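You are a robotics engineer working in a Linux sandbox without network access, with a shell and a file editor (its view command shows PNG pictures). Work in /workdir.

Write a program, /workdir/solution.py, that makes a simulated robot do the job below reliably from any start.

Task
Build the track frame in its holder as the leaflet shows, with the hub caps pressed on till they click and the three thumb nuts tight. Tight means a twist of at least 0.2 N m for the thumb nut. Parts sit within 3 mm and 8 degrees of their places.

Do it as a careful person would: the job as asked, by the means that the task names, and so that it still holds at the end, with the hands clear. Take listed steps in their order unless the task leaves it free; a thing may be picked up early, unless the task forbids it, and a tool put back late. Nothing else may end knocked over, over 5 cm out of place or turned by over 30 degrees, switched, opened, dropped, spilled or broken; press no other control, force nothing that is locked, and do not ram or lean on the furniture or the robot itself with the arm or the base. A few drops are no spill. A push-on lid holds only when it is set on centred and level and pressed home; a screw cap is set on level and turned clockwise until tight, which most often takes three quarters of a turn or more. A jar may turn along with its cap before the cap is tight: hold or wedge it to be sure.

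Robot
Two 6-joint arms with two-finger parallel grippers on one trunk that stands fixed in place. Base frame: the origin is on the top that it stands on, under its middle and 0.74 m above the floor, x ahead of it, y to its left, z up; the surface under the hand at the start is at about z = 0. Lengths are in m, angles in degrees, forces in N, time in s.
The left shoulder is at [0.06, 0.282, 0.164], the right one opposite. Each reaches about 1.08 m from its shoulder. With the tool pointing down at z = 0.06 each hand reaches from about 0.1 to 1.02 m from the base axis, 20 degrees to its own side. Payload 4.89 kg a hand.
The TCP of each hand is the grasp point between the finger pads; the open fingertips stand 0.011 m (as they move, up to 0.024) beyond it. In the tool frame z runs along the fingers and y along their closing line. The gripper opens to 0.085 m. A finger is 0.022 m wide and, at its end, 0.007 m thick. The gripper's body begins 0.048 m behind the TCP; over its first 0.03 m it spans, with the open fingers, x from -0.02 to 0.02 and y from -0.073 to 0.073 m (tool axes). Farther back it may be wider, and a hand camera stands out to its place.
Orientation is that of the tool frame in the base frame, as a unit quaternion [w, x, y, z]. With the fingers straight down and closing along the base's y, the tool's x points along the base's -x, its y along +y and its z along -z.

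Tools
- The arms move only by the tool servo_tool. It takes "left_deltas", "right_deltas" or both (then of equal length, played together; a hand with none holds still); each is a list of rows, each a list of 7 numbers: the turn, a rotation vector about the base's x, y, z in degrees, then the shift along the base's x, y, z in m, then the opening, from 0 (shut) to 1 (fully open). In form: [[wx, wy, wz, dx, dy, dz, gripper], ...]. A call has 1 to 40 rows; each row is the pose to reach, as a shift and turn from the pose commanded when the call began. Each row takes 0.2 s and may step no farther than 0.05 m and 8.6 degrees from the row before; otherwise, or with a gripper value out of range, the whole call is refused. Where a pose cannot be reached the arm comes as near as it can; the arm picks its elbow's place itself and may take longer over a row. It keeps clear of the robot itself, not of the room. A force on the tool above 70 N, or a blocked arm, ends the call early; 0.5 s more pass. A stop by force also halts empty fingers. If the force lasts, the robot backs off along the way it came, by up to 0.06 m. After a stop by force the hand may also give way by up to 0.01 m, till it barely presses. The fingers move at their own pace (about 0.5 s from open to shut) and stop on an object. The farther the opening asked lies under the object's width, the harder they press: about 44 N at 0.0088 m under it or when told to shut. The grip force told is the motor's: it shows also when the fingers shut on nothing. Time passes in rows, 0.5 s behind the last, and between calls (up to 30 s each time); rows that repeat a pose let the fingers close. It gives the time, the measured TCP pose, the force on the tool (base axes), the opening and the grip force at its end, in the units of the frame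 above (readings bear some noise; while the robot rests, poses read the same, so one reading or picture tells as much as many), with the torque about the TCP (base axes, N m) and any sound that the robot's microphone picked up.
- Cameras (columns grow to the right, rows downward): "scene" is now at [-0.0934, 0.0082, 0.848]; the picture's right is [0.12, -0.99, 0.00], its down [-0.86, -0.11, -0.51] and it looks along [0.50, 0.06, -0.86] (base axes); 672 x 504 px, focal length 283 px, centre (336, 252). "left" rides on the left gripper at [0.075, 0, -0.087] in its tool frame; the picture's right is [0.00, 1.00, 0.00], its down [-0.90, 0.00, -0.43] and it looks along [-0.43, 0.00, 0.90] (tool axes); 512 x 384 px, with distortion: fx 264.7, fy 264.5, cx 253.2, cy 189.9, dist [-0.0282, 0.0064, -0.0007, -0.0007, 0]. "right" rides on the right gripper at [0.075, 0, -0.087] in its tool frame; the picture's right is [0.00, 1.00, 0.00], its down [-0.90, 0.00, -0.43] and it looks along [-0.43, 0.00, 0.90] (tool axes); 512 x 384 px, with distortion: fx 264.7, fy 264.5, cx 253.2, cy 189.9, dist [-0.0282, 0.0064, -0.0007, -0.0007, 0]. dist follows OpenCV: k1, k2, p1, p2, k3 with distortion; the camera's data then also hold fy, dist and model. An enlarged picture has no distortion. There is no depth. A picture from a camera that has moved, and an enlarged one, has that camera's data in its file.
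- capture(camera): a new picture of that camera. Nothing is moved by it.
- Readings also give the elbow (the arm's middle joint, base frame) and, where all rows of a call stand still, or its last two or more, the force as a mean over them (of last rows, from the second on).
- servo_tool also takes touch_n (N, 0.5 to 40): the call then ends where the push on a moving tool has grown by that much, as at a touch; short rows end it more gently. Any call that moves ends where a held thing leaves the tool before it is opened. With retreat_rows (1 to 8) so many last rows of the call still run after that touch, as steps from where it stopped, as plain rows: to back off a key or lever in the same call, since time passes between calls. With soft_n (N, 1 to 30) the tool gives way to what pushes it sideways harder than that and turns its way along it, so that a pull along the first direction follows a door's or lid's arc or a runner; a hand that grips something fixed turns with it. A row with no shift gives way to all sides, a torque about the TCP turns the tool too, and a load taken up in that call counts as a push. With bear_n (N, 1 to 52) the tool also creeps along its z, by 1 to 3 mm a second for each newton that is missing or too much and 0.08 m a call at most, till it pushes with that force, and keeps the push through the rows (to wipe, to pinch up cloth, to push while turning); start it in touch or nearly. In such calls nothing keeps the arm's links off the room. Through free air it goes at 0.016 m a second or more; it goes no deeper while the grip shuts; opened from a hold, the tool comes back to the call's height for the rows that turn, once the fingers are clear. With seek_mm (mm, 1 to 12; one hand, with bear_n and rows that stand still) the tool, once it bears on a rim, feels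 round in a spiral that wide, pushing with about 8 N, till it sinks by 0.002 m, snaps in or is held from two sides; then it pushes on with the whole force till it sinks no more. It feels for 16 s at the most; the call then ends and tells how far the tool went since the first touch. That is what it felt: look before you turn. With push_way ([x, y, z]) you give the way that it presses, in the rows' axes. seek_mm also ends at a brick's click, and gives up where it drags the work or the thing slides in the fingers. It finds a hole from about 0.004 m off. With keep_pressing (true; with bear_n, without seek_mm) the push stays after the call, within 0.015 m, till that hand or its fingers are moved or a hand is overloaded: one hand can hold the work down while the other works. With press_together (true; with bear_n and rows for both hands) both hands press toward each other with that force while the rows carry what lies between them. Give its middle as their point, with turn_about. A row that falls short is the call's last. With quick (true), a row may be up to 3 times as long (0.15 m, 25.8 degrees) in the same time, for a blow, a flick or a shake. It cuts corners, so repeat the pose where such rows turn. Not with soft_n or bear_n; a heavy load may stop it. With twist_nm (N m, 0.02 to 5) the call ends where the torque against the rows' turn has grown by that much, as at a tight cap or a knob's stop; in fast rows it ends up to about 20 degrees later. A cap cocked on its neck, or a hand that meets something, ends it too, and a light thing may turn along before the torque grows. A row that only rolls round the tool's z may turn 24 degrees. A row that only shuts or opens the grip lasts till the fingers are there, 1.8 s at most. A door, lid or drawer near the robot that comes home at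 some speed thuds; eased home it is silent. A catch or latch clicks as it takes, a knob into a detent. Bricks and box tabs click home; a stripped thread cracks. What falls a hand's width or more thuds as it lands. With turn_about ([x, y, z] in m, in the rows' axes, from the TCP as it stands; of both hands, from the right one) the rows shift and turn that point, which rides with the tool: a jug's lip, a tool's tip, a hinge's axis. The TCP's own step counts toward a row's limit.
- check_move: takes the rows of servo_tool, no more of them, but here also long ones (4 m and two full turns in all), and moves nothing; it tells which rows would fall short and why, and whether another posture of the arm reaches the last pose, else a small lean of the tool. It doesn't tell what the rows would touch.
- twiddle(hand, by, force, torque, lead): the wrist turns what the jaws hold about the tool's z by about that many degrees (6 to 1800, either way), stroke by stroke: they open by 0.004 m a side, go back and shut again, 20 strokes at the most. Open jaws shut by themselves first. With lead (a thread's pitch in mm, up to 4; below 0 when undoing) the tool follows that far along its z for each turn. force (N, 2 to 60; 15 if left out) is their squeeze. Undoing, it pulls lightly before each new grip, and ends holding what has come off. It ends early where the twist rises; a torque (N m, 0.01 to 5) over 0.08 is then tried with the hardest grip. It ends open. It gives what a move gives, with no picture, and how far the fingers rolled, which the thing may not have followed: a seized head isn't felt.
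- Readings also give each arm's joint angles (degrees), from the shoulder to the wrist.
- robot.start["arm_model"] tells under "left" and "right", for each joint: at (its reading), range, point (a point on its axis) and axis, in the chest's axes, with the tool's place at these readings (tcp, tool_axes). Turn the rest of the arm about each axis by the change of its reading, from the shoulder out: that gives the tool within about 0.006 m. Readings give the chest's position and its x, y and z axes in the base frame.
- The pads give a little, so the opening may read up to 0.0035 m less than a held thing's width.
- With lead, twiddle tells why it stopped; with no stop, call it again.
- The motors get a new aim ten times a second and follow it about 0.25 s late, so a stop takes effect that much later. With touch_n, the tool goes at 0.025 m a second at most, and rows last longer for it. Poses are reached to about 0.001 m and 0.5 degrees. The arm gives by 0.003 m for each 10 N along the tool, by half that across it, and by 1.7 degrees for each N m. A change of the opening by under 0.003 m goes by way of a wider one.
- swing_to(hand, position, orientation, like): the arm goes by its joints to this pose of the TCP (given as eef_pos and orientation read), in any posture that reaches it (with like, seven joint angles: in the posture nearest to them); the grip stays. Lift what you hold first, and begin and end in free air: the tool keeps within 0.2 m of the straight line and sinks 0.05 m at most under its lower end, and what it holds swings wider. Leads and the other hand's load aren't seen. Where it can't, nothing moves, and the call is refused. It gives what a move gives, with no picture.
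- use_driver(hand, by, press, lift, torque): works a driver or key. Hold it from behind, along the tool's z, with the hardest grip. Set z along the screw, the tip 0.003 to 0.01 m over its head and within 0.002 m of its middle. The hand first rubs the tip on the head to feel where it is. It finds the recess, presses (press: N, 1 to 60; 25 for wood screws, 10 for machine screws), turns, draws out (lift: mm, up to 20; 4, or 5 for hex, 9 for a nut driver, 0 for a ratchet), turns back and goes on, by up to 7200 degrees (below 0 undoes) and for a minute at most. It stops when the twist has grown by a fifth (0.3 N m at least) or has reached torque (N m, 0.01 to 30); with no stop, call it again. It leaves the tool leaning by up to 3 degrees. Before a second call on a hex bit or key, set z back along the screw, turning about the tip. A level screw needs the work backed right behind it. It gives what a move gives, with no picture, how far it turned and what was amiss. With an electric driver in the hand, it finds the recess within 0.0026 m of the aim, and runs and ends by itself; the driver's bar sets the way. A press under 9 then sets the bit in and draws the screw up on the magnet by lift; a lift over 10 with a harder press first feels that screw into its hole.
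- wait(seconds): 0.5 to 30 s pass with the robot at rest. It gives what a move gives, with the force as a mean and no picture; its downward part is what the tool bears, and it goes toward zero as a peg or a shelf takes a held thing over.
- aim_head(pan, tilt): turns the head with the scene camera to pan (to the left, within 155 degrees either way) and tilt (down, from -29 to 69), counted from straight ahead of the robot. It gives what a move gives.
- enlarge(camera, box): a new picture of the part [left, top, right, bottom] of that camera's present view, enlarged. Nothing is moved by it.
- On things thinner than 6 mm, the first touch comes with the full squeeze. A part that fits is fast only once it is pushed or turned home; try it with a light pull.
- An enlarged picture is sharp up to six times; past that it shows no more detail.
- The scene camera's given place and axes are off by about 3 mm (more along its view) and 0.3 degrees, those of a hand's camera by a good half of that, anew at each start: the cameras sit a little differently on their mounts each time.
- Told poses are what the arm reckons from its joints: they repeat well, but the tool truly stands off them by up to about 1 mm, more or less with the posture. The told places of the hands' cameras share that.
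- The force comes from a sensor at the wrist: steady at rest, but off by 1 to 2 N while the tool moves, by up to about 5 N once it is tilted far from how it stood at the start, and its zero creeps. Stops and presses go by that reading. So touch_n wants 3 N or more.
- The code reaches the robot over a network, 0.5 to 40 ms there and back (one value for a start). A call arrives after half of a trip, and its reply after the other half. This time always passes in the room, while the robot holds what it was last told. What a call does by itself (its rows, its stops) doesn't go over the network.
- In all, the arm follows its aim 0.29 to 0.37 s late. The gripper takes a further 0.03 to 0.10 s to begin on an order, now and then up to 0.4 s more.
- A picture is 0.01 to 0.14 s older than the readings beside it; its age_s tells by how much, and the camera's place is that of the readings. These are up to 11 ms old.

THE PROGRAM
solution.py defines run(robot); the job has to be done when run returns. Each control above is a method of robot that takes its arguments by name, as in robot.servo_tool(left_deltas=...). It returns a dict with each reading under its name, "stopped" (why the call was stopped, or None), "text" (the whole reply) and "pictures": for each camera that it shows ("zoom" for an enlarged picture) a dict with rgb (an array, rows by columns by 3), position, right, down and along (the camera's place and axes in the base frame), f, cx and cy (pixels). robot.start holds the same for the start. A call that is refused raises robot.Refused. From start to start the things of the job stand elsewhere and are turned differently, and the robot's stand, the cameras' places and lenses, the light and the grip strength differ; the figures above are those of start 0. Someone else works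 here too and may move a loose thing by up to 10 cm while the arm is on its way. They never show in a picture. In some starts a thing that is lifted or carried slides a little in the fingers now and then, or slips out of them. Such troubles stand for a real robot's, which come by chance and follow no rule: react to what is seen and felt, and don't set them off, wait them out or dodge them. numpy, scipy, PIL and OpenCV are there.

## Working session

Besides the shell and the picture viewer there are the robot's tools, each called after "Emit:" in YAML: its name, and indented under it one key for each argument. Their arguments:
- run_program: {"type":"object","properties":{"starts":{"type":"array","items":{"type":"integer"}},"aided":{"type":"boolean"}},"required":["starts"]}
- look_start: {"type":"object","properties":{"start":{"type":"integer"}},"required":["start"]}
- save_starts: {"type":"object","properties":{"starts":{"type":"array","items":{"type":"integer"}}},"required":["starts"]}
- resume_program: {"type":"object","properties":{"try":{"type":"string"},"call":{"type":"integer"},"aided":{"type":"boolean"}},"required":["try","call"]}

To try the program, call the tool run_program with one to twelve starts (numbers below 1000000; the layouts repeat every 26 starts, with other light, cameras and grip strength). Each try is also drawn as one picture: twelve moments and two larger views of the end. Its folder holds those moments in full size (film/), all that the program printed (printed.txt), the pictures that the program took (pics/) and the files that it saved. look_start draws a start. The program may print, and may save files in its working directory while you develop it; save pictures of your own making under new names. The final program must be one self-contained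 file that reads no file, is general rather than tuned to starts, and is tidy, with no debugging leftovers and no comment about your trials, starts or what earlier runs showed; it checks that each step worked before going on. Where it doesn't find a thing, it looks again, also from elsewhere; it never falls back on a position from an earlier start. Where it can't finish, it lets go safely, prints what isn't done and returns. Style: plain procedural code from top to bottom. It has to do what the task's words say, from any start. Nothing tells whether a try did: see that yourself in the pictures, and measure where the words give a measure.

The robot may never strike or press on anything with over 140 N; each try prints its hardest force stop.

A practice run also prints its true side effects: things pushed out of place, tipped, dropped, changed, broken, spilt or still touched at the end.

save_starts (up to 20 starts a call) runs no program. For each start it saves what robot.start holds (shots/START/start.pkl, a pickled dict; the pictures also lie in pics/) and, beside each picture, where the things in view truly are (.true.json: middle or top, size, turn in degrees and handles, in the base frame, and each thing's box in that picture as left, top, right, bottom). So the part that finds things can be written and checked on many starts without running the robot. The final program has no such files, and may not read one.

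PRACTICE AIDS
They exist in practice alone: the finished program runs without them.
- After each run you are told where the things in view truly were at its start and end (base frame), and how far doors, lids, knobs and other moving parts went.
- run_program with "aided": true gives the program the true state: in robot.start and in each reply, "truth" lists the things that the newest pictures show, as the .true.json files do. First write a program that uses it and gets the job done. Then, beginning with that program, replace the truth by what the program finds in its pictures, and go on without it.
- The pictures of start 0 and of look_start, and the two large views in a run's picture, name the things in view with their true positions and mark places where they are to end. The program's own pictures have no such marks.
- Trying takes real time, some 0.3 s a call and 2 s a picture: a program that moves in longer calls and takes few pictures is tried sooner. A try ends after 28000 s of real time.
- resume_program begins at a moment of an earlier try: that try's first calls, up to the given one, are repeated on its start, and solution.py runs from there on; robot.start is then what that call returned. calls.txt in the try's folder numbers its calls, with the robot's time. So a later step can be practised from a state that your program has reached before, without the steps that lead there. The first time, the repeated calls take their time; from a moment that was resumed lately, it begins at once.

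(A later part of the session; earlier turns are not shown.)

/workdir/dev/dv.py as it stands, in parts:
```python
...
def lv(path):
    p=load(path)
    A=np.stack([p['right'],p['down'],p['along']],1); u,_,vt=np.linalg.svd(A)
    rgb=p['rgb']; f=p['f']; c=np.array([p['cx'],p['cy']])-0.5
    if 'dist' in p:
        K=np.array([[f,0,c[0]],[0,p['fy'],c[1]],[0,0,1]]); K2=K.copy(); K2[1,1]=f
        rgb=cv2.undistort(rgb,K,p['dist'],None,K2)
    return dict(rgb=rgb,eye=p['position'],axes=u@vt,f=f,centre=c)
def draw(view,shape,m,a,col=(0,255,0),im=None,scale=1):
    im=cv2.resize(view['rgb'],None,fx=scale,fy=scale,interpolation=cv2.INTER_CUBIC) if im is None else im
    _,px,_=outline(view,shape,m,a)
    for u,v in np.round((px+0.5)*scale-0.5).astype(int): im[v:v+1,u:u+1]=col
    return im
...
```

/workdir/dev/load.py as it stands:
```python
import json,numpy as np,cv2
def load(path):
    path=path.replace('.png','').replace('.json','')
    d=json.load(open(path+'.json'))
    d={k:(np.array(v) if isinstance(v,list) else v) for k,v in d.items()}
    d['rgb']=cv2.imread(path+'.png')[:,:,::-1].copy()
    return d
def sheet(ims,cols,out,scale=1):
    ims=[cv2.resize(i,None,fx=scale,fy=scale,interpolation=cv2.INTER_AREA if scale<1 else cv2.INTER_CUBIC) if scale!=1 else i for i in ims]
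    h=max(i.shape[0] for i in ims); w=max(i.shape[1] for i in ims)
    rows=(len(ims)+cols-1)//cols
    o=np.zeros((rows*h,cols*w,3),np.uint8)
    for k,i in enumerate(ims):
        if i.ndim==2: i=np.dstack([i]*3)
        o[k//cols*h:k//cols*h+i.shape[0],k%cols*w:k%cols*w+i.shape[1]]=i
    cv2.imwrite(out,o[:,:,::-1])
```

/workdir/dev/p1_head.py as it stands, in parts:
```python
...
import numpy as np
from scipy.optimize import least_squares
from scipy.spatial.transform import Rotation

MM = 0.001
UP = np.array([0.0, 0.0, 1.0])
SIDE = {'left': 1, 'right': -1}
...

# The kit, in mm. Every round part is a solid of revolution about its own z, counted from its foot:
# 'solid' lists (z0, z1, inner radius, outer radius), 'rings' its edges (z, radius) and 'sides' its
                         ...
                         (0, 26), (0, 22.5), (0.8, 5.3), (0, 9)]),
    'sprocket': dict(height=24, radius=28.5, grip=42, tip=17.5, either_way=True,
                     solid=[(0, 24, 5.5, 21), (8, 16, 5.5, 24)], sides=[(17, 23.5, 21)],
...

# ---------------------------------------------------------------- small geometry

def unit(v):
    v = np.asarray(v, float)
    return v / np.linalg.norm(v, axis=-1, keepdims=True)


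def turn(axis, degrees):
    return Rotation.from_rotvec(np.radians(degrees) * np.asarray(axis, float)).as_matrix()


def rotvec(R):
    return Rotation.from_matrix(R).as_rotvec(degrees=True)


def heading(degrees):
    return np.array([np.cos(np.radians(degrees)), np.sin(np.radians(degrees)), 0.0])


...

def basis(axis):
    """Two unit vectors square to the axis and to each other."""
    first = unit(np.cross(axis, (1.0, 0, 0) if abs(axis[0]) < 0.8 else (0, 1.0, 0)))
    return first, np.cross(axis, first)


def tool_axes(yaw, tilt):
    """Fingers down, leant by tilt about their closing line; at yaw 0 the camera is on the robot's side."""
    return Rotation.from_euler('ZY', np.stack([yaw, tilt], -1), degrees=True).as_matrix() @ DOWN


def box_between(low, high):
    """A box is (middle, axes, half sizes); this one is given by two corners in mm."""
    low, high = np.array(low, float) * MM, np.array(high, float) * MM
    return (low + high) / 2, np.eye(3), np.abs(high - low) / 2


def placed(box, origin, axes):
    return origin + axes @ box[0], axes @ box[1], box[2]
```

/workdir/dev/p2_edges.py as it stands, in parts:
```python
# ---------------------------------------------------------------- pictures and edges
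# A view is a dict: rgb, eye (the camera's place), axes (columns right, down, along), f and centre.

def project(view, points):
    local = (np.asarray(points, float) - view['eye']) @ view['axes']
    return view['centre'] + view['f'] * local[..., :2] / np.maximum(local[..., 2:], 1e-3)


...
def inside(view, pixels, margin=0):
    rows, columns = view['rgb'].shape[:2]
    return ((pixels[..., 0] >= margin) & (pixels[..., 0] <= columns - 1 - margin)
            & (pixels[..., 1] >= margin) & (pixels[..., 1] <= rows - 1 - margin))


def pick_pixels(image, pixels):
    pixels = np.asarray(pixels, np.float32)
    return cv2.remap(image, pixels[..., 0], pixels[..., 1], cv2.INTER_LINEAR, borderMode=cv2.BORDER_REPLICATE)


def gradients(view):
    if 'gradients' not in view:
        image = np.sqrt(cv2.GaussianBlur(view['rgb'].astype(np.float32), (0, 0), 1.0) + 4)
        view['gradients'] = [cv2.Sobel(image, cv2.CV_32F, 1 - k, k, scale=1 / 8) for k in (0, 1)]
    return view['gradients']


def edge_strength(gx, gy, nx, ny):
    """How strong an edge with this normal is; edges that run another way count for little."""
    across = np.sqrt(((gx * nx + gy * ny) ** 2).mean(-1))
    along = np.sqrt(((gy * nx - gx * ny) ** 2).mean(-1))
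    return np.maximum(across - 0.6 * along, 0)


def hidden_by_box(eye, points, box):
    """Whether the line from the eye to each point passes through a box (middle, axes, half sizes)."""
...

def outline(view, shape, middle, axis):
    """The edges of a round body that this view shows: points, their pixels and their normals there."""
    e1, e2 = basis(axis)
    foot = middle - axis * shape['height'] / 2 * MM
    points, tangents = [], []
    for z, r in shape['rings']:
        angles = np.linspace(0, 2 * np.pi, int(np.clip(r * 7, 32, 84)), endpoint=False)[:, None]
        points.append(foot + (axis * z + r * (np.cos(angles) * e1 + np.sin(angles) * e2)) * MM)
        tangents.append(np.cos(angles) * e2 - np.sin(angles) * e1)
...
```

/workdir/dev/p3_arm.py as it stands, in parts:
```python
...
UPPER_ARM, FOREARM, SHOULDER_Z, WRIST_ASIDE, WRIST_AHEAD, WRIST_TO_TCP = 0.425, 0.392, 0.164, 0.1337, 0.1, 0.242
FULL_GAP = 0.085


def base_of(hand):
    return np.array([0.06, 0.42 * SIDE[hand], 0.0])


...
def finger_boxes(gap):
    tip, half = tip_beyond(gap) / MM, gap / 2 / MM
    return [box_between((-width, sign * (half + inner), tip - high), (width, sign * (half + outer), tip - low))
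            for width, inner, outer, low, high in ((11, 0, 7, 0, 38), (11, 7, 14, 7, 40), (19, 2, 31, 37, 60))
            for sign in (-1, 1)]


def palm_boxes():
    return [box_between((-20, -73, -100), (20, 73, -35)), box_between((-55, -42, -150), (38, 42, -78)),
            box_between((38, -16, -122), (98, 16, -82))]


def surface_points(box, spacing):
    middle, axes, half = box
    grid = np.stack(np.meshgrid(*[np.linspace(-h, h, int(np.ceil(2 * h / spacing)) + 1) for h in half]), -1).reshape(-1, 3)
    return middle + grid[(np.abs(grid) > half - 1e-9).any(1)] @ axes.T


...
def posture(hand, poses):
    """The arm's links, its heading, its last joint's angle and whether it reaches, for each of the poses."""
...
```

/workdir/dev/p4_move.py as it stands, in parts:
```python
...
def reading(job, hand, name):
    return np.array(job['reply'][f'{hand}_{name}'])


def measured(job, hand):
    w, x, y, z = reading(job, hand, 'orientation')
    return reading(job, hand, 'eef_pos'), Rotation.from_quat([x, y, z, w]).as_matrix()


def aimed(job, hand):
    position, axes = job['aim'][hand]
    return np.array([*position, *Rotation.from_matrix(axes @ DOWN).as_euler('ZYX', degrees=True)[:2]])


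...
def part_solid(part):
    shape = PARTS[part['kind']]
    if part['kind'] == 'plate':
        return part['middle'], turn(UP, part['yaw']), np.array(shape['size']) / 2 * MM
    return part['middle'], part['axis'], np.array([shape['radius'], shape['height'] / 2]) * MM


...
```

View /tmp/a.png

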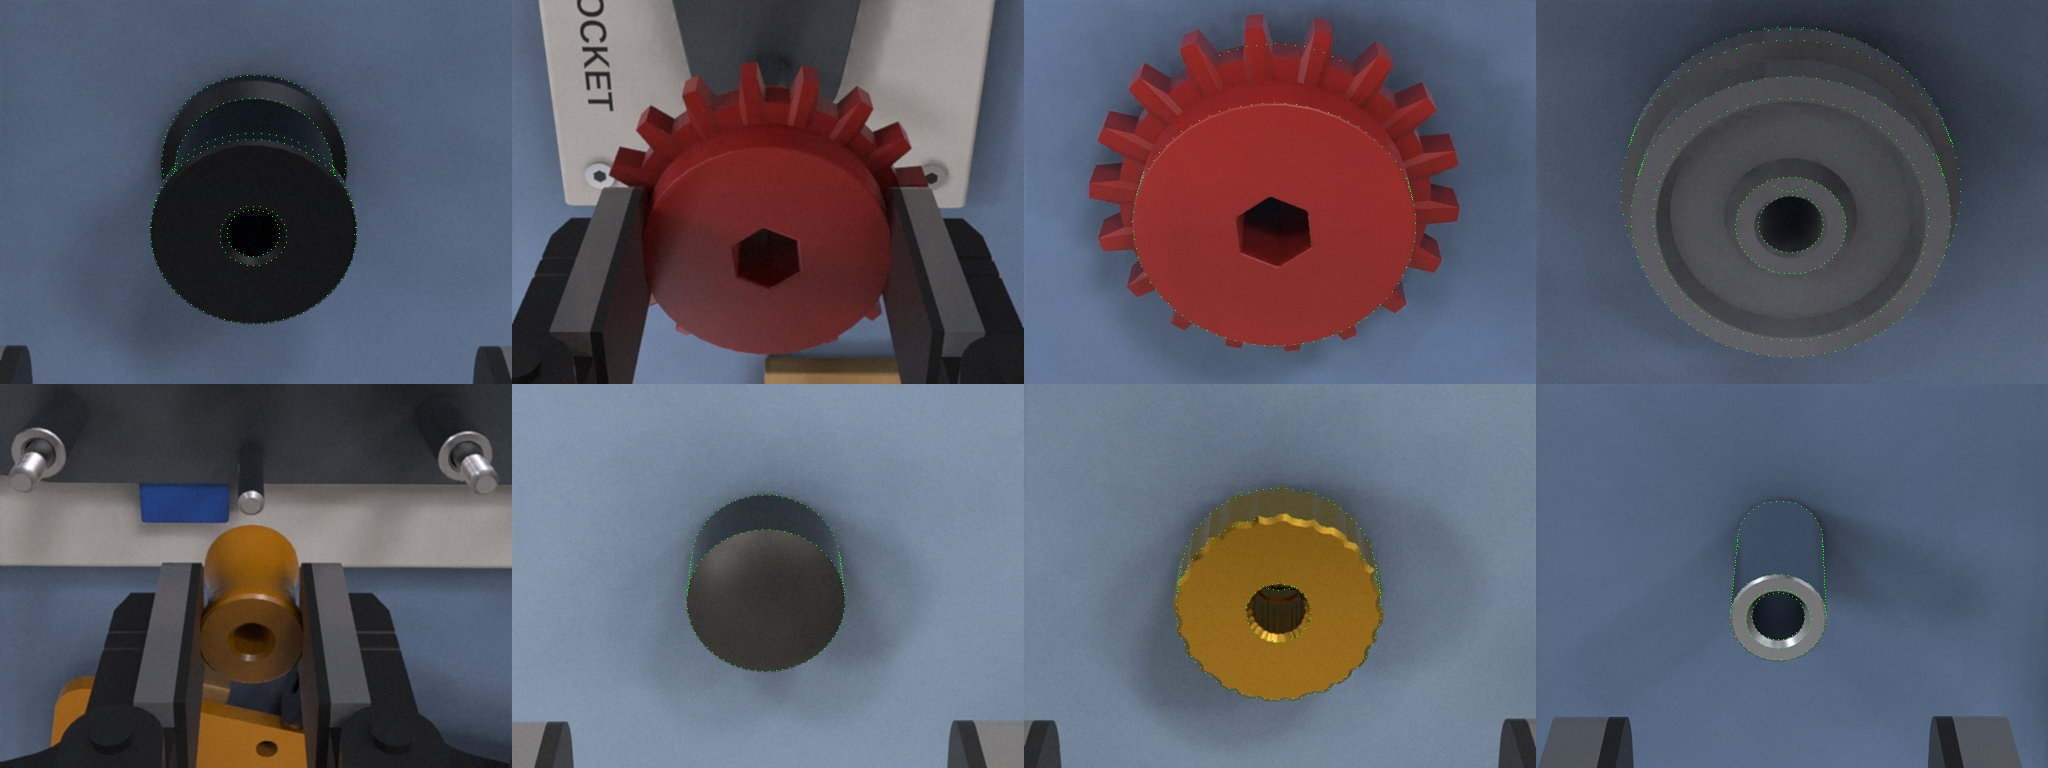

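```bash
cd /workdir/dev; cp p2_edges.py old_p2.txt; python3 - <<'E'
s=open('p2_edges.py').read()
i=s.index('def outline(')
s=s[:i]+'''def circle(middle, radius, count):
    angles = np.linspace(0, 2 * np.pi, count, endpoint=False)
    out = np.column_stack([np.cos(angles), np.sin(angles), 0 * angles])
    return middle + radius * out, np.cross(UP, out)


def segment(start, end, spacing):
    run = np.subtract(end, start, dtype=float)
    shares = np.linspace(0.1, 0.9, int(np.linalg.norm(run) / spacing) + 2)[:, None]
    return start + shares * run, np.tile(unit(run), (len(shares), 1))


def outline(view, shape, middle, axes):
    """The edges of a body that this view shows: points, their pixels and their normals there."""
    foot = middle - axes[:, 2] * shape['height'] / 2 * MM
    eye = (view['eye'] - foot) @ axes / MM
    pieces = [circle((0, 0, z), r, int(np.clip(r * 7, 32, 84))) for z, r in shape.get('rings', ())]
    pieces += [circle((x, y, z), r, 20) for x, y, z, r in shape.get('marks', ())]
    pieces += [segment(a, b, shape['spacing']) for a, b in shape.get('lines', ())]
    for z0, z1, r in shape.get('sides', ()):
        away = np.hypot(eye[0], eye[1])
        for sign in (-1, 1) if away > 1.3 * r else ():
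            out = r * heading(np.degrees(np.arctan2(eye[1], eye[0]) + sign * np.arccos(r / away)))
            pieces.append(segment(out + UP * z0, out + UP * z1, 0.9))
    points, tangents = (np.vstack(column) for column in zip(*pieces))
    march = points + np.geomspace(0.8, 60, 22)[:, None, None] * unit(eye - points)
    z, r = march[..., 2], np.hypot(march[..., 0], march[..., 1])
    seen = np.ones(len(points), bool)
    for z0, z1, inner, outer in shape.get('solid', ()):
        seen &= ~((z > z0 + 0.05) & (z < z1 - 0.05) & (r > inner + 0.9 * (inner > 0)) & (r < outer - 0.25)).any(0)
    points, tangents = foot + points @ axes.T * MM, tangents @ axes.T
    for box in view.get('blocks', ()):
        seen &= ~hidden_by_box(view['eye'], points, box)
    pixels = project(view, points)
    along = project(view, points + tangents * 1e-4) - pixels
    normals = np.stack([-along[:, 1], along[:, 0]], 1) / (np.linalg.norm(along, axis=1, keepdims=True) + 1e-9)
    seen &= inside(view, pixels, 3)
    return points[seen], pixels[seen], normals[seen]


def coarser(view, middle, grain):
    """The view with pixels of about grain (m) at this place, if its own are finer."""
    factor = int(grain * view['f'] / np.linalg.norm(middle - view['eye']) + 0.5)
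    if factor <= 1:
        return view
    if factor not in view:
        rows, columns = np.array(view['rgb'].shape[:2]) // factor
        rgb = cv2.resize(view['rgb'][:rows * factor, :columns * factor], (columns, rows), interpolation=cv2.INTER_AREA)
        view[factor] = dict(rgb=rgb, eye=view['eye'], axes=view['axes'], f=view['f'] / factor,
                            centre=(view['centre'] + 0.5) / factor - 0.5, blocks=view.get('blocks', ()))
    return view[factor]


def match_map(view, pixels, normals, reach):
    """How much edge an outline finds in the picture for every shift of up to reach pixels."""
    if 'directed' not in view:
        gx, gy = gradients(view)
        maps = [edge_strength(gx, gy, np.float32(np.cos(a)), np.float32(np.sin(a))) for a in np.arange(8) * np.pi / 8]
        view['directed'] = [cv2.copyMakeBorder(cv2.GaussianBlur(m / (m + np.float32(0.1)), (0, 0), 0.8),
                                               *[WIDEST_SHIFT] * 4, cv2.BORDER_CONSTANT) for m in maps]
    bins = np.round(np.arctan2(normals[:, 1], normals[:, 0]) / (np.pi / 8)).astype(int) % 8
    total = np.zeros((2 * reach + 1, 2 * reach + 1), np.float32)
    for (u, v), k in zip(np.round(pixels).astype(int) + WIDEST_SHIFT - reach, bins):
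        total += view['directed'][k][v:v + 2 * reach + 1, u:u + 2 * reach + 1]
    return total


def best_place(views, shape, middle, axes, spans, grain=0.0004):
    """Tries the body at all shifts within spans (rows, m, either way). Returns the best middle and its score."""
    steps = [np.linspace(-1, 1, 2 * int(np.linalg.norm(span) / grain + 0.5) + 1) for span in spans]
    shifts = np.stack(np.meshgrid(*steps), -1).reshape(-1, len(spans)) @ np.array(spans)
    score, count = np.zeros(len(shifts)), 0
    for view in views:
        view = coarser(view, middle, grain)
        points, pixels, normals = outline(view, shape, middle, axes)
        if len(points) >= 12:
            moves = np.round(project(view, points.mean(0) + shifts) - project(view, points.mean(0))).astype(int)
            reach = min(np.abs(moves).max(), WIDEST_SHIFT)
            moves = np.clip(moves, -reach, reach) + reach
            score += match_map(view, pixels, normals, reach)[moves[:, 1], moves[:, 0]]
            count += len(points)
    return (middle + shifts[score.argmax()], score.max() / count) if count else (middle, 0.0)


def nearest_edges(view, pixels, normals, reach):
    """For each point the offset along its normal to the likeliest edge, and that edge's strength."""
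    offsets = np.arange(-np.ceil(reach) - 1, np.ceil(reach) + 2)
    across = pixels[:, None] + offsets[None, :, None] * normals[:, None]
    gx, gy = (pick_pixels(g, across) for g in gradients(view))
    strength = edge_strength(gx, gy, normals[:, 0, None, None], normals[:, 1, None, None])
    before, here, after = strength[:, :-2], strength[:, 1:-1], strength[:, 2:]
    peak = np.where((here >= before) & (here > after), here, 0)
    best = (peak / (peak + 0.1) * np.exp(-(offsets[1:-1] / reach) ** 2)).argmax(1)
    rows = np.arange(len(pixels))
    a, b, c = before[rows, best], here[rows, best], after[rows, best]
    fine = np.clip(0.5 * (a - c) / np.minimum(a - 2 * b + c, -1e-9), -0.5, 0.5)
    return offsets[1:-1][best] + fine, peak[rows, best]


def fit_body(views, shape, middle, axes, shifts, turns=(), reaches=(1.0, 0.7, 0.5, 0.35, 0.3)):
    """Moves a body until its outline lies on the edges in the views.

    shifts (m) and turns (rotation vectors, degrees) hold, as rows, the changes that are likely.
    Returns a dict: middle, axes, the share of the outline that was found and the count of its points.
    """
    shifts, turns = np.reshape(shifts, (-1, 3)), np.radians(np.reshape(turns, (-1, 3)))
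    fit = dict(middle=middle, axes=axes, share=0.0, count=0)
    amounts = np.zeros(len(shifts) + len(turns))
    for reach in reaches:
        rows, gaps, weights, found = [], [], [], []
        for view in views:
            points, pixels, normals = outline(view, shape, fit['middle'], fit['axes'])
            if len(points) < 8:
                continue
            scale = view['f'] / np.linalg.norm(points.mean(0) - view['eye'])
            span = max(reach * MM * scale, 1.5)
            offset, strength = nearest_edges(view, pixels, normals, span)
            slope = np.stack([((project(view, points + e * 1e-5) - pixels) * normals).sum(1) for e in np.eye(3)], 1) / 1e-5
            rows.append(np.hstack([slope @ shifts.T, np.cross(points - fit['middle'], slope) @ turns.T]) / scale)
            gaps.append(offset / scale)
            weights.append(strength / (strength + 0.06) / (1 + (offset / (0.5 * span)) ** 2))
            found.append(np.clip(strength / 0.06, 0, 1) * (np.abs(offset) < max(0.3 * MM * scale, 1.0)))
        if not rows:
            return dict(fit, share=0.0, count=0)
        rows, gaps, weights = np.vstack(rows), np.concatenate(gaps), np.concatenate(weights) / (0.5 * MM) ** 2
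        normal = rows.T @ (rows * weights[:, None]) + np.eye(len(amounts))
        amounts += np.linalg.solve(normal, rows.T @ (weights * gaps) - amounts)
        fit = dict(middle=middle + amounts[:len(shifts)] @ shifts, share=float(np.concatenate(found).mean()),
                   axes=Rotation.from_rotvec(amounts[len(shifts):] @ turns).as_matrix() @ axes, count=len(gaps))
    return fit
'''
s=s.replace("f and centre.\n","f and centre.\n\nWIDEST_SHIFT = 120\n\n",1)
open('p2_edges.py','w').write(s)

s=open('p1_head.py').read()
i=s.index('# The kit, in mm'); j=s.index('# ---------------------------------------------------------------- small geometry')
s=s[:i]+'''# The kit, in mm. The frame's own x points to its far side and its y to the idler; heights count from the table.
STUDS = [(10, -95), (10, 0), (10, 95)]
ROLLER_PINS = [(-20, y) for y in (-88, -44, 0, 44, 88)]
TOP_PINS = [(20, -48), (20, 48)]
IDLER_SHAFT, SPROCKET_SHAFT = (0, 152), (0, -152)
PIN_TOPS = {**dict.fromkeys(STUDS, 60), **dict.fromkeys(ROLLER_PINS + TOP_PINS, 50), IDLER_SHAFT: 51.5, SPROCKET_SHAFT: 51.5}

# The leaflet's steps in their order: the part, the pin that it goes on and the height of its foot there.
STEPS = ([('sleeve', pin, 20) for pin in STUDS] + [('roller', pin, 20) for pin in ROLLER_PINS]
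         + [('top roller', pin, 20) for pin in TOP_PINS] + [('idler', IDLER_SHAFT, 20), ('sprocket', SPROCKET_SHAFT, 20)]
         + [('cap', SPROCKET_SHAFT, 45), ('cap', IDLER_SHAFT, 45), ('plate', (0, 0), 45)] + [('nut', pin, 51) for pin in STUDS])

# A shape is told in its own axes, from its foot. Its edges are 'rings' (z, radius) round its z, 'marks'
# (x, y, z, radius), straight 'lines' and the 'sides' (z0, z1, radius) of round walls; 'solid' lists
# (z0, z1, inner radius, outer radius). 'grip' is its width between the pads, 'tip' the fingertips' height on it.
HEXAGON = [(6.1 * np.cos(k * np.pi / 3), 6.1 * np.sin(k * np.pi / 3)) for k in range(7)]
PARTS = {
    'sleeve': dict(height=25, radius=6, grip=12, tip=13, either_way=True,
                   solid=[(0, 25, 3.3, 6)], sides=[(0, 25, 6)],
                   rings=[(24.6, 6), (25, 4.1), (24.2, 3.3), (0.4, 6), (0, 4.1), (0.8, 3.3)]),
    'roller': dict(height=24, radius=13, grip=26, tip=11, either_way=True,
                   solid=[(0, 2.5, 3.3, 13), (2.5, 21.5, 3.3, 11), (21.5, 24, 3.3, 13)], sides=[(4, 20, 11)],
                   rings=[(23.5, 13), (24, 4.2), (23.2, 3.3), (0.5, 13), (0, 4.2), (0.8, 3.3)]),
    'top roller': dict(height=24, radius=9, grip=18, tip=11, either_way=True,
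                       solid=[(0, 3, 3.3, 9), (3, 21, 3.3, 8), (21, 24, 3.3, 9)], sides=[(4, 20, 8)],
                       rings=[(23.5, 9), (24, 4.1), (23.2, 3.3), (0.5, 9), (0, 4.1), (0.8, 3.3)]),
    'idler': dict(height=24, radius=29, grip=58, tip=5, either_way=True,
                  solid=[(0, 24, 23, 26), (4, 20, 5.3, 26), (8.5, 15.5, 5.3, 29), (0, 24, 5.3, 9)],
                  sides=[(0, 8.5, 26), (15.5, 24, 26), (8.5, 15.5, 29)],
                  rings=[(24, 26), (24, 22.5), (23.2, 5.3), (24, 9), (15.5, 29), (8.5, 29),
                         (0, 26), (0, 22.5), (0.8, 5.3), (0, 9)]),
    'sprocket': dict(height=24, radius=28.5, grip=56, tip=5, either_way=True,
                     solid=[(0, 24, 5.5, 21), (8, 16, 5.5, 25)], sides=[(17, 24, 21), (0, 7, 21)],
                     rings=[(23.7, 21), (0.3, 21)]),
    'cap': dict(height=15, radius=10, grip=20, tip=3, either_way=False,
                solid=[(0, 12, 3, 10), (9, 12, 0, 10), (12, 13.3, 0, 8.5), (13.3, 14.5, 0, 7)], sides=[(0, 12, 10)],
                rings=[(12, 10), (0.7, 10), (0, 3.7)]),
    'nut': dict(height=14, radius=13, grip=25.8, tip=3, either_way=False,
                solid=[(0, 4, 3.2, 6.5), (4, 14, 3.2, 12.7)], sides=[(4, 14, 12.8), (0, 4, 6.5)],
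                rings=[(13.6, 12.7), (14, 4.0), (4.4, 12.7), (0.2, 6.5), (0, 3.8)]),
    'plate': dict(height=6, size=(58, 224, 6), grip=58, tip=-4, either_way=False, spacing=4,
                  marks=[(x, y, 6, 3.3) for x, y in STUDS] + [(x, y, 6, 3.6) for x, y in ROLLER_PINS + TOP_PINS],
                  lines=[((-29, -110, 6), (-29, 110, 6)), ((29, -60, 6), (29, 60, 6))]),
}
HEX_BORE = dict(PARTS['sprocket'], spacing=0.4,
                lines=[((*a, z), (*b, z)) for z in (0, 24) for a, b in zip(HEXAGON, HEXAGON[1:])])
PINS = dict(height=0, marks=[(x, y, top - drop, r) for (x, y), top in PIN_TOPS.items() for drop, r in ((0, 2.1), (0.9, 3))])
PIN = dict(height=0, rings=[(0, 2.1), (-0.9, 3)], sides=[(-6, -1, 3)])


'''+s[j:]
i=s.index('def basis('); j=s.index('def tool_axes')
s=s[:i]+'''def axes_along(axis):
    """Some axes whose z is this axis."""
    first = unit(np.cross(axis, (1.0, 0, 0) if abs(axis[0]) < 0.8 else (0, 1.0, 0)))
    return np.column_stack([first, np.cross(axis, first), axis])


def yaw_of(axes):
    return np.degrees(np.arctan2(axes[1, 0], axes[0, 0]))


'''+s[j:]
s=s.replace("from scipy.optimize import least_squares\n","")
open('p1_head.py','w').write(s)
s=open('dv.py').read()
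s=s.replace("_,px,_=outline(view,shape,m,a)","_,px,_=outline(view,shape,m,a if np.ndim(a)==2 else axes_along(a))")
open('dv.py','w').write(s)
E
cat > /tmp/t4.py <<'E'
import sys; sys.path.insert(0,'/workdir/dev')
from dv import *
import os,json
R='/workdir/runs/'
I=np.eye(3)
def L(f): return lv(R+f)
ims=[]
# plate on its rest, held, placed
for f,m0,yaw in (('010_start12/pics/118_zoom',(.469,.076,.015),1),('009_start0/pics/305_zoom',(.509,.045,.015),-15),('009_start0/pics/316_zoom',(.355,.05,.048),0),('010_start12/pics/130_zoom',(.355,.05,.048),0),('004_start0/pics/071_left',(.509,.045,.015),-15)):
    v=L(f); sh=PARTS['plate']; m0=np.array(m0); A=turn(UP,yaw)
    m,sc=best_place([v],sh,m0,A,I[:2]*.005)
    fit=fit_body([v],sh,m,A,I*.003,I*(1,1,2))
    print(f,round(sc,2),((fit['middle']-m0)*1000).round(2),rotvec(fit['axes']).round(2),round(fit['share'],2),fit['count'])
    for name,pts in (('stud',STUDS),('other',ROLLER_PINS+TOP_PINS)):
        o=[]
        for r in np.arange(2.8,4.5,.1):
            s2=dict(height=6,marks=[(x,y,6,r) for x,y in pts]); _,px,n=outline(v,s2,fit['middle'],fit['axes'])
            gx,gy=(pick_pixels(g,px[None])[0] for g in gradients(v)); o.append(edge_strength(gx,gy,n[:,:1],n[:,1:]).mean())
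        print('   ',name,round(2.8+.1*np.argmax(o),1),end='')
    print()
    ims.append(draw(v,sh,fit['middle'],fit['axes']))
v=L('004_start0/pics/048_zoom'); m0=np.array([.217,.082,.012])
m,sc=best_place([v],PARTS['sprocket'],m0,I,I[:2]*.005)
fits=[fit_body([v],HEX_BORE,m,turn(UP,a),I*.002,[UP*10]) for a in range(0,60,10)]
for f in fits: print(round(yaw_of(f['axes'])%60,1),round(f['share'],2),end=' | ')
f=max(fits,key=lambda f:f['share']); ims.append(draw(v,HEX_BORE,f['middle'],f['axes']))
sheet(ims,3,'/tmp/a.png')
E
python3 /tmp/t4.py
```

```text
010_start12/pics/118_zoom 0.87 [0.57 0.68 2.22] [ 0.34 -0.12  1.28] 0.98 176
    stud 3.1    other 3.5
009_start0/pics/305_zoom 0.88 [-0.16 -1.35  0.64] [  0.07   0.23 -15.38] 1.0 176
    stud 3.1    other 3.4
009_start0/pics/316_zoom 0.8 [-0.69 -1.29 -0.14] [-0.06 -0.49 -0.31] 0.9 102
    stud 2.8    other 3.6
010_start12/pics/130_zoom 0.78 [ 1.02  1.   -0.41] [ 0.49 -0.09  0.12] 0.75 100
    stud 2.8    other 3.6
004_start0/pics/071_left 0.83 [-0.74 -0.6   1.29] [ -0.57  -3.19 -15.01] 0.68 289
    stud 2.8    other 2.8
5.6 0.99 | 6.1 1.0 | 6.7 1.0 | 17.7 0.83 | 43.9 0.75 | 5.0 1.0 | 
```

View /tmp/a.png

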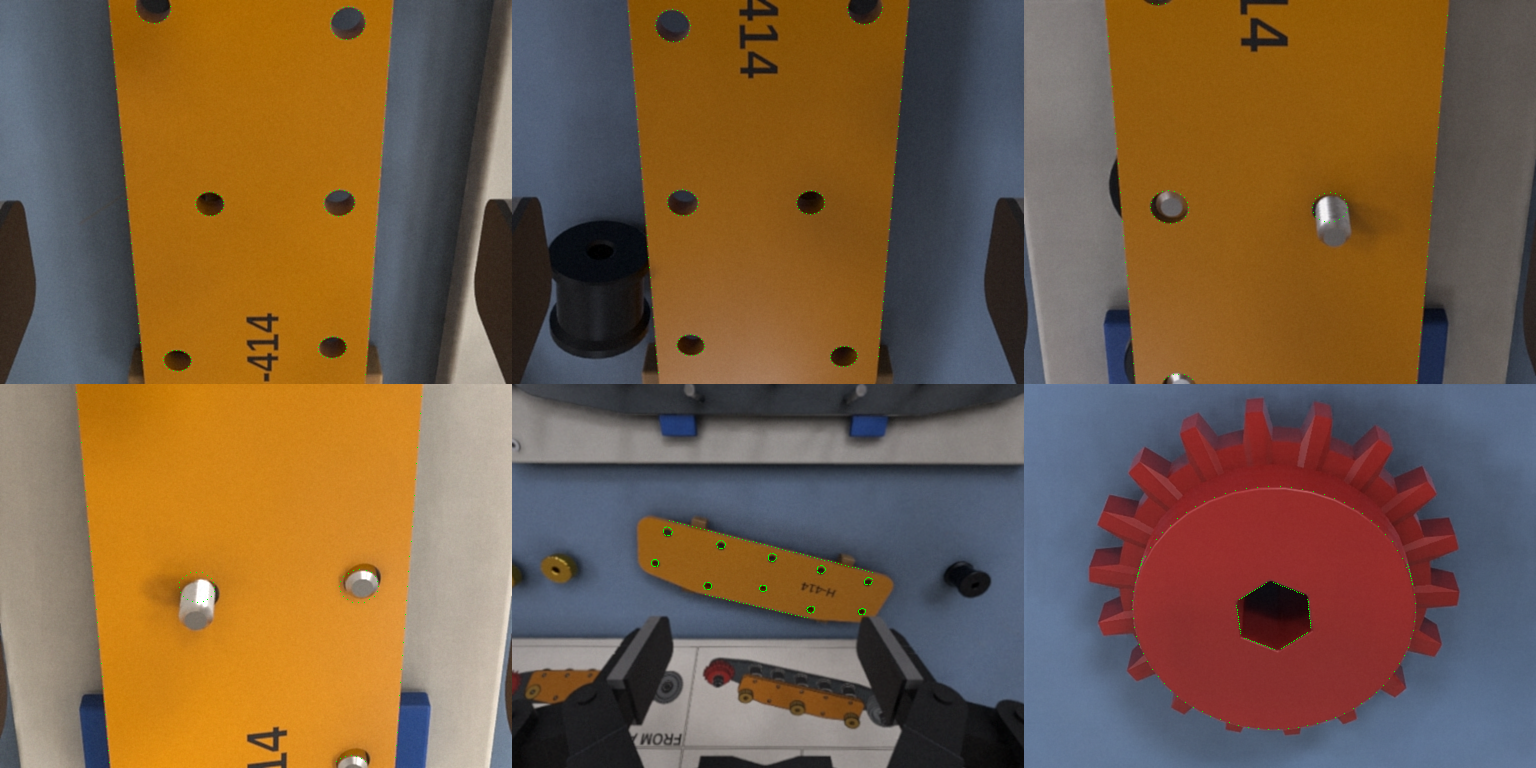

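```bash
cd /workdir/dev; sed -i "s/marks=\[(x, y, 6, 3.3) for x, y in STUDS\] + \[(x, y, 6, 3.6)/marks=[(x, y, 6, 3.15) for x, y in STUDS] + [(x, y, 6, 3.5)/" p1_head.py
python3 - <<'E'
s=open('p4_move.py').read()
s=s.replace("""        return part['middle'], turn(UP, part['yaw']), np.array(shape['size']) / 2 * MM
    return part['middle'], part['axis'],""","""        return part['middle'], part['axes'], np.array(shape['size']) / 2 * MM
    return part['middle'], part['axes'][:, 2],""")
open('p4_move.py','w').write(s)
E
cat > p5_map.py <<'E'

# ---------------------------------------------------------------- the table from above
# A map is a picture of one level, 1 mm to the pixel, whose rows run along x and whose columns run along y.

MAP_CORNER, MAP_SIZE = np.array([-0.15, -0.85]), (1100, 1700)
MAP_X, MAP_Y = np.meshgrid(*[corner + np.arange(size, dtype=np.float32) * np.float32(MM)
                             for corner, size in zip(MAP_CORNER.tolist(), MAP_SIZE)], indexing='ij')


def disc(width):
    return cv2.getStructuringElement(cv2.MORPH_ELLIPSE, (width, width))


def opened(mask, width):
    return cv2.morphologyEx(mask.astype(np.uint8), cv2.MORPH_OPEN, disc(width)) > 0


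def closed(mask, width):
    return cv2.morphologyEx(mask.astype(np.uint8), cv2.MORPH_CLOSE, disc(width)) > 0


def largest_patch(mask):
    count, labels, stats, _ = cv2.connectedComponentsWithStats(mask.astype(np.uint8))
    return labels == 1 + stats[1:, cv2.CC_STAT_AREA].argmax() if count > 1 else mask


def under(box, margin=0.0):
    """The map's pixels that lie under a level box."""
    middle, axes, half = box
    x, y = MAP_X - np.float32(middle[0]), MAP_Y - np.float32(middle[1])
    return np.all([np.abs(x * np.float32(axes[0, k]) + y * np.float32(axes[1, k])) < half[k] + margin for k in (0, 1)], 0)


def paint_out(mask, view, points):
    """Clears the part of a picture's mask that the convex body with these points covers."""
    points = points[(points - view['eye']) @ view['axes'][:, 2] > 0.01]
    if len(points) > 2:
        pixels = np.clip(project(view, points), -20000, 20000)
        cv2.fillConvexPoly(mask, cv2.convexHull(np.round(pixels).astype(np.int32)), 0)


def robot_bodies(job):
    """Convex clouds of points that cover the robot as it stands."""
    ball = unit(surface_points(box_between((-1, -1, -1), (1, 1, 1)), 0.5 * MM))
    bodies = [surface_points(placed(box, np.zeros(3), np.eye(3)), 0.02) for box in HEAD_POST]
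    for hand in SIDE:
        for a, b, radius in posture(hand, aimed(job, hand)[None])['links'][1:]:
            bodies.append(np.vstack([a + share * (b - a) + (radius + 0.004) * ball for share in np.linspace(0, 1, 6)]))
        rim = circle(base_of(hand), 1, 24)[0] - base_of(hand)
        bodies.append(base_of(hand) + np.vstack([rim * 0.076, rim * 0.076 + UP * 0.02, rim * 0.062 + UP * 0.22]))
        for middle, axes, half in finger_boxes(float(reading(job, hand, 'finger_gap'))) + palm_boxes()[:2]:
            bodies.append(surface_points(placed((middle, axes, half + 0.002), *measured(job, hand)), 0.01))
    return bodies


def level_map(views, bodies, z):
    """Lays the views onto the level z. Returns that map, and which of its pixels the robot does not hide."""
    image, clear = np.zeros((*MAP_SIZE, 3), np.uint8), np.zeros(MAP_SIZE, bool)
    for view in views:
        lens = np.array([[view['f'], 0, view['centre'][0]], [0, view['f'], view['centre'][1]], [0, 0, 1]])
        warp = lens @ view['axes'].T @ np.column_stack([(0, MM, 0), (MM, 0, 0), (*MAP_CORNER, z) - view['eye']])
        mask = np.full(view['rgb'].shape[:2], 255, np.uint8)
        for body in bodies:
            paint_out(mask, view, body)
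        way = dict(M=warp, dsize=MAP_SIZE[::-1], flags=cv2.INTER_LINEAR | cv2.WARP_INVERSE_MAP)
        ahead = warp[2, 0] * np.arange(MAP_SIZE[1]) + warp[2, 1] * np.arange(MAP_SIZE[0])[:, None] + warp[2, 2] > 0.02
        use = (cv2.warpPerspective(mask, **way) == 255) & ahead
        image[use] = cv2.warpPerspective(view['rgb'], **way)[use]
        clear |= use
    return image, clear


def colour_classes(image, clear):
    """Masks of the map by colour. Tints are taken against the blue table's, which cancels the light's own."""
    logs = np.log(cv2.GaussianBlur(image, (0, 0), 0.8).astype(np.float32) + 12)
    light, red, green = logs.mean(2), logs[..., 0] - logs[..., 2], logs[..., 1] - logs[..., 2]
    bluish = clear & (red < -0.15) & (green - red < 0.4)
    if not bluish.any():
        bluish = clear | True
    light, red, green = (tint - np.median(tint[bluish][::7]) for tint in (light, red, green))
    blue = clear & (np.abs(red) < 0.2) & (np.abs(green - red / 2) < 0.07) & (light > -0.9)
    weight = cv2.blur(blue.astype(np.float32), (101, 101))
    local = light - cv2.blur(light * blue, (101, 101)) / np.maximum(weight, 0.05)
    masks = dict(table=blue & (local > -0.6), dark=local < -0.6, red=(red > 1.0) & (green < 0.45 * red),
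                 yellow=(red > 1.45) & (green > 0.55 * red), wood=(red > 0.9) & (red < 1.55) & (green > 0.5 * red),
                 white=(red > 0.25) & (red < 0.85) & (local > 0.1))
    return dict({name: mask & clear for name, mask in masks.items()}, clear=clear, light=light)


def best_rectangle(score, size, border):
    """The middle and yaw of the rectangle (mm) whose inside stands out most against its border, and by how much."""
    small = cv2.resize(score.astype(np.float32), None, fx=1 / 4, fy=1 / 4, interpolation=cv2.INTER_AREA)
    span = int(np.hypot(*size) / 8 + border / 2)
    x, y = np.mgrid[-span:span + 1, -span:span + 1] * 4.0
    best = (-np.inf, None, None)
    for yaw in np.arange(-90, 90, 2.0):
        c, s, _ = heading(yaw)
        beyond = np.maximum(np.abs(c * x + s * y) - size[0] / 2, np.abs(c * y - s * x) - size[1] / 2)
        within = np.clip(0.5 - beyond / 4, 0, 1)
        around = (beyond < border) * (1 - within)
        found = cv2.filter2D(small, -1, within / within.sum() - around / around.sum(), borderType=cv2.BORDER_CONSTANT)
        if found.max() > best[0]:
            best = found.max(), np.array(np.unravel_index(found.argmax(), found.shape)), yaw
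    return MAP_CORNER + (best[1] * 4 + 1.5) * MM, best[2], best[0]
E
python3 - <<'E'
s=open('p3_arm.py').read()
s=s.replace("FULL_GAP = 0.085\n","""FULL_GAP = 0.085
HEAD_POST = [box_between((-50, -50, 0), (50, 50, 60)), box_between((-40, -40, 60), (40, 40, 110)),
             box_between((-90, -28, 110), (70, 28, 150)), box_between((-40, -20, 150), (20, 20, 650))]
""")
open('p3_arm.py','w').write(s)
E
cat > sv.py <<'E'
# offline helpers: rebuild survey view sets of run 006
from dv import *
def fakejob(poses,gap=.085):
    job=dict(reply={},aim={},solids=[],parts=[])
    for h,p in zip(SIDE,poses):
        A=tool_axes(float(p[3]),float(p[4])); q=Rotation.from_matrix(A).as_quat()
        job['aim'][h]=(np.array(p[:3],float),A)
        job['reply'].update({h+'_eef_pos':list(p[:3]),h+'_orientation':[q[3],*q[:3]],h+'_finger_gap':gap})
    return job
def scene006(s):
    return [lv(f'/workdir/runs/006_start{s}/pics/00{k}_zoom') for k in range(4,10)], fakejob([[.4,.4,.3,0,0],[.4,-.4,.3,0,0]])
def show(c):
    o=np.zeros((*MAP_SIZE,3),np.uint8); o[c['clear']]=(255,0,255)
    for k,col in (('table',(60,90,140)),('white',(255,255,255)),('wood',(150,110,60)),('dark',(0,0,0)),('yellow',(255,220,0)),('red',(255,0,0))): o[c[k]]=col
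    o[~c['clear']]=(0,80,0)
    return o[::-1,::-1]
E
cat > /tmp/t5.py <<'E'
import sys; sys.path.insert(0,'/workdir/dev')
from sv import *
import time
ims=[]
for s in range(1,13):
    views,job=scene006(s); t=time.time()
    im,clear=level_map(views,robot_bodies(job),.012); c=colour_classes(im,clear)
    ims.append(show(c)[150:,150:1600])
print(time.time()-t)
sheet(ims,3,'/tmp/a.png',.46)
E
python3 /tmp/t5.py
```

```text
0.3564887046813965
```

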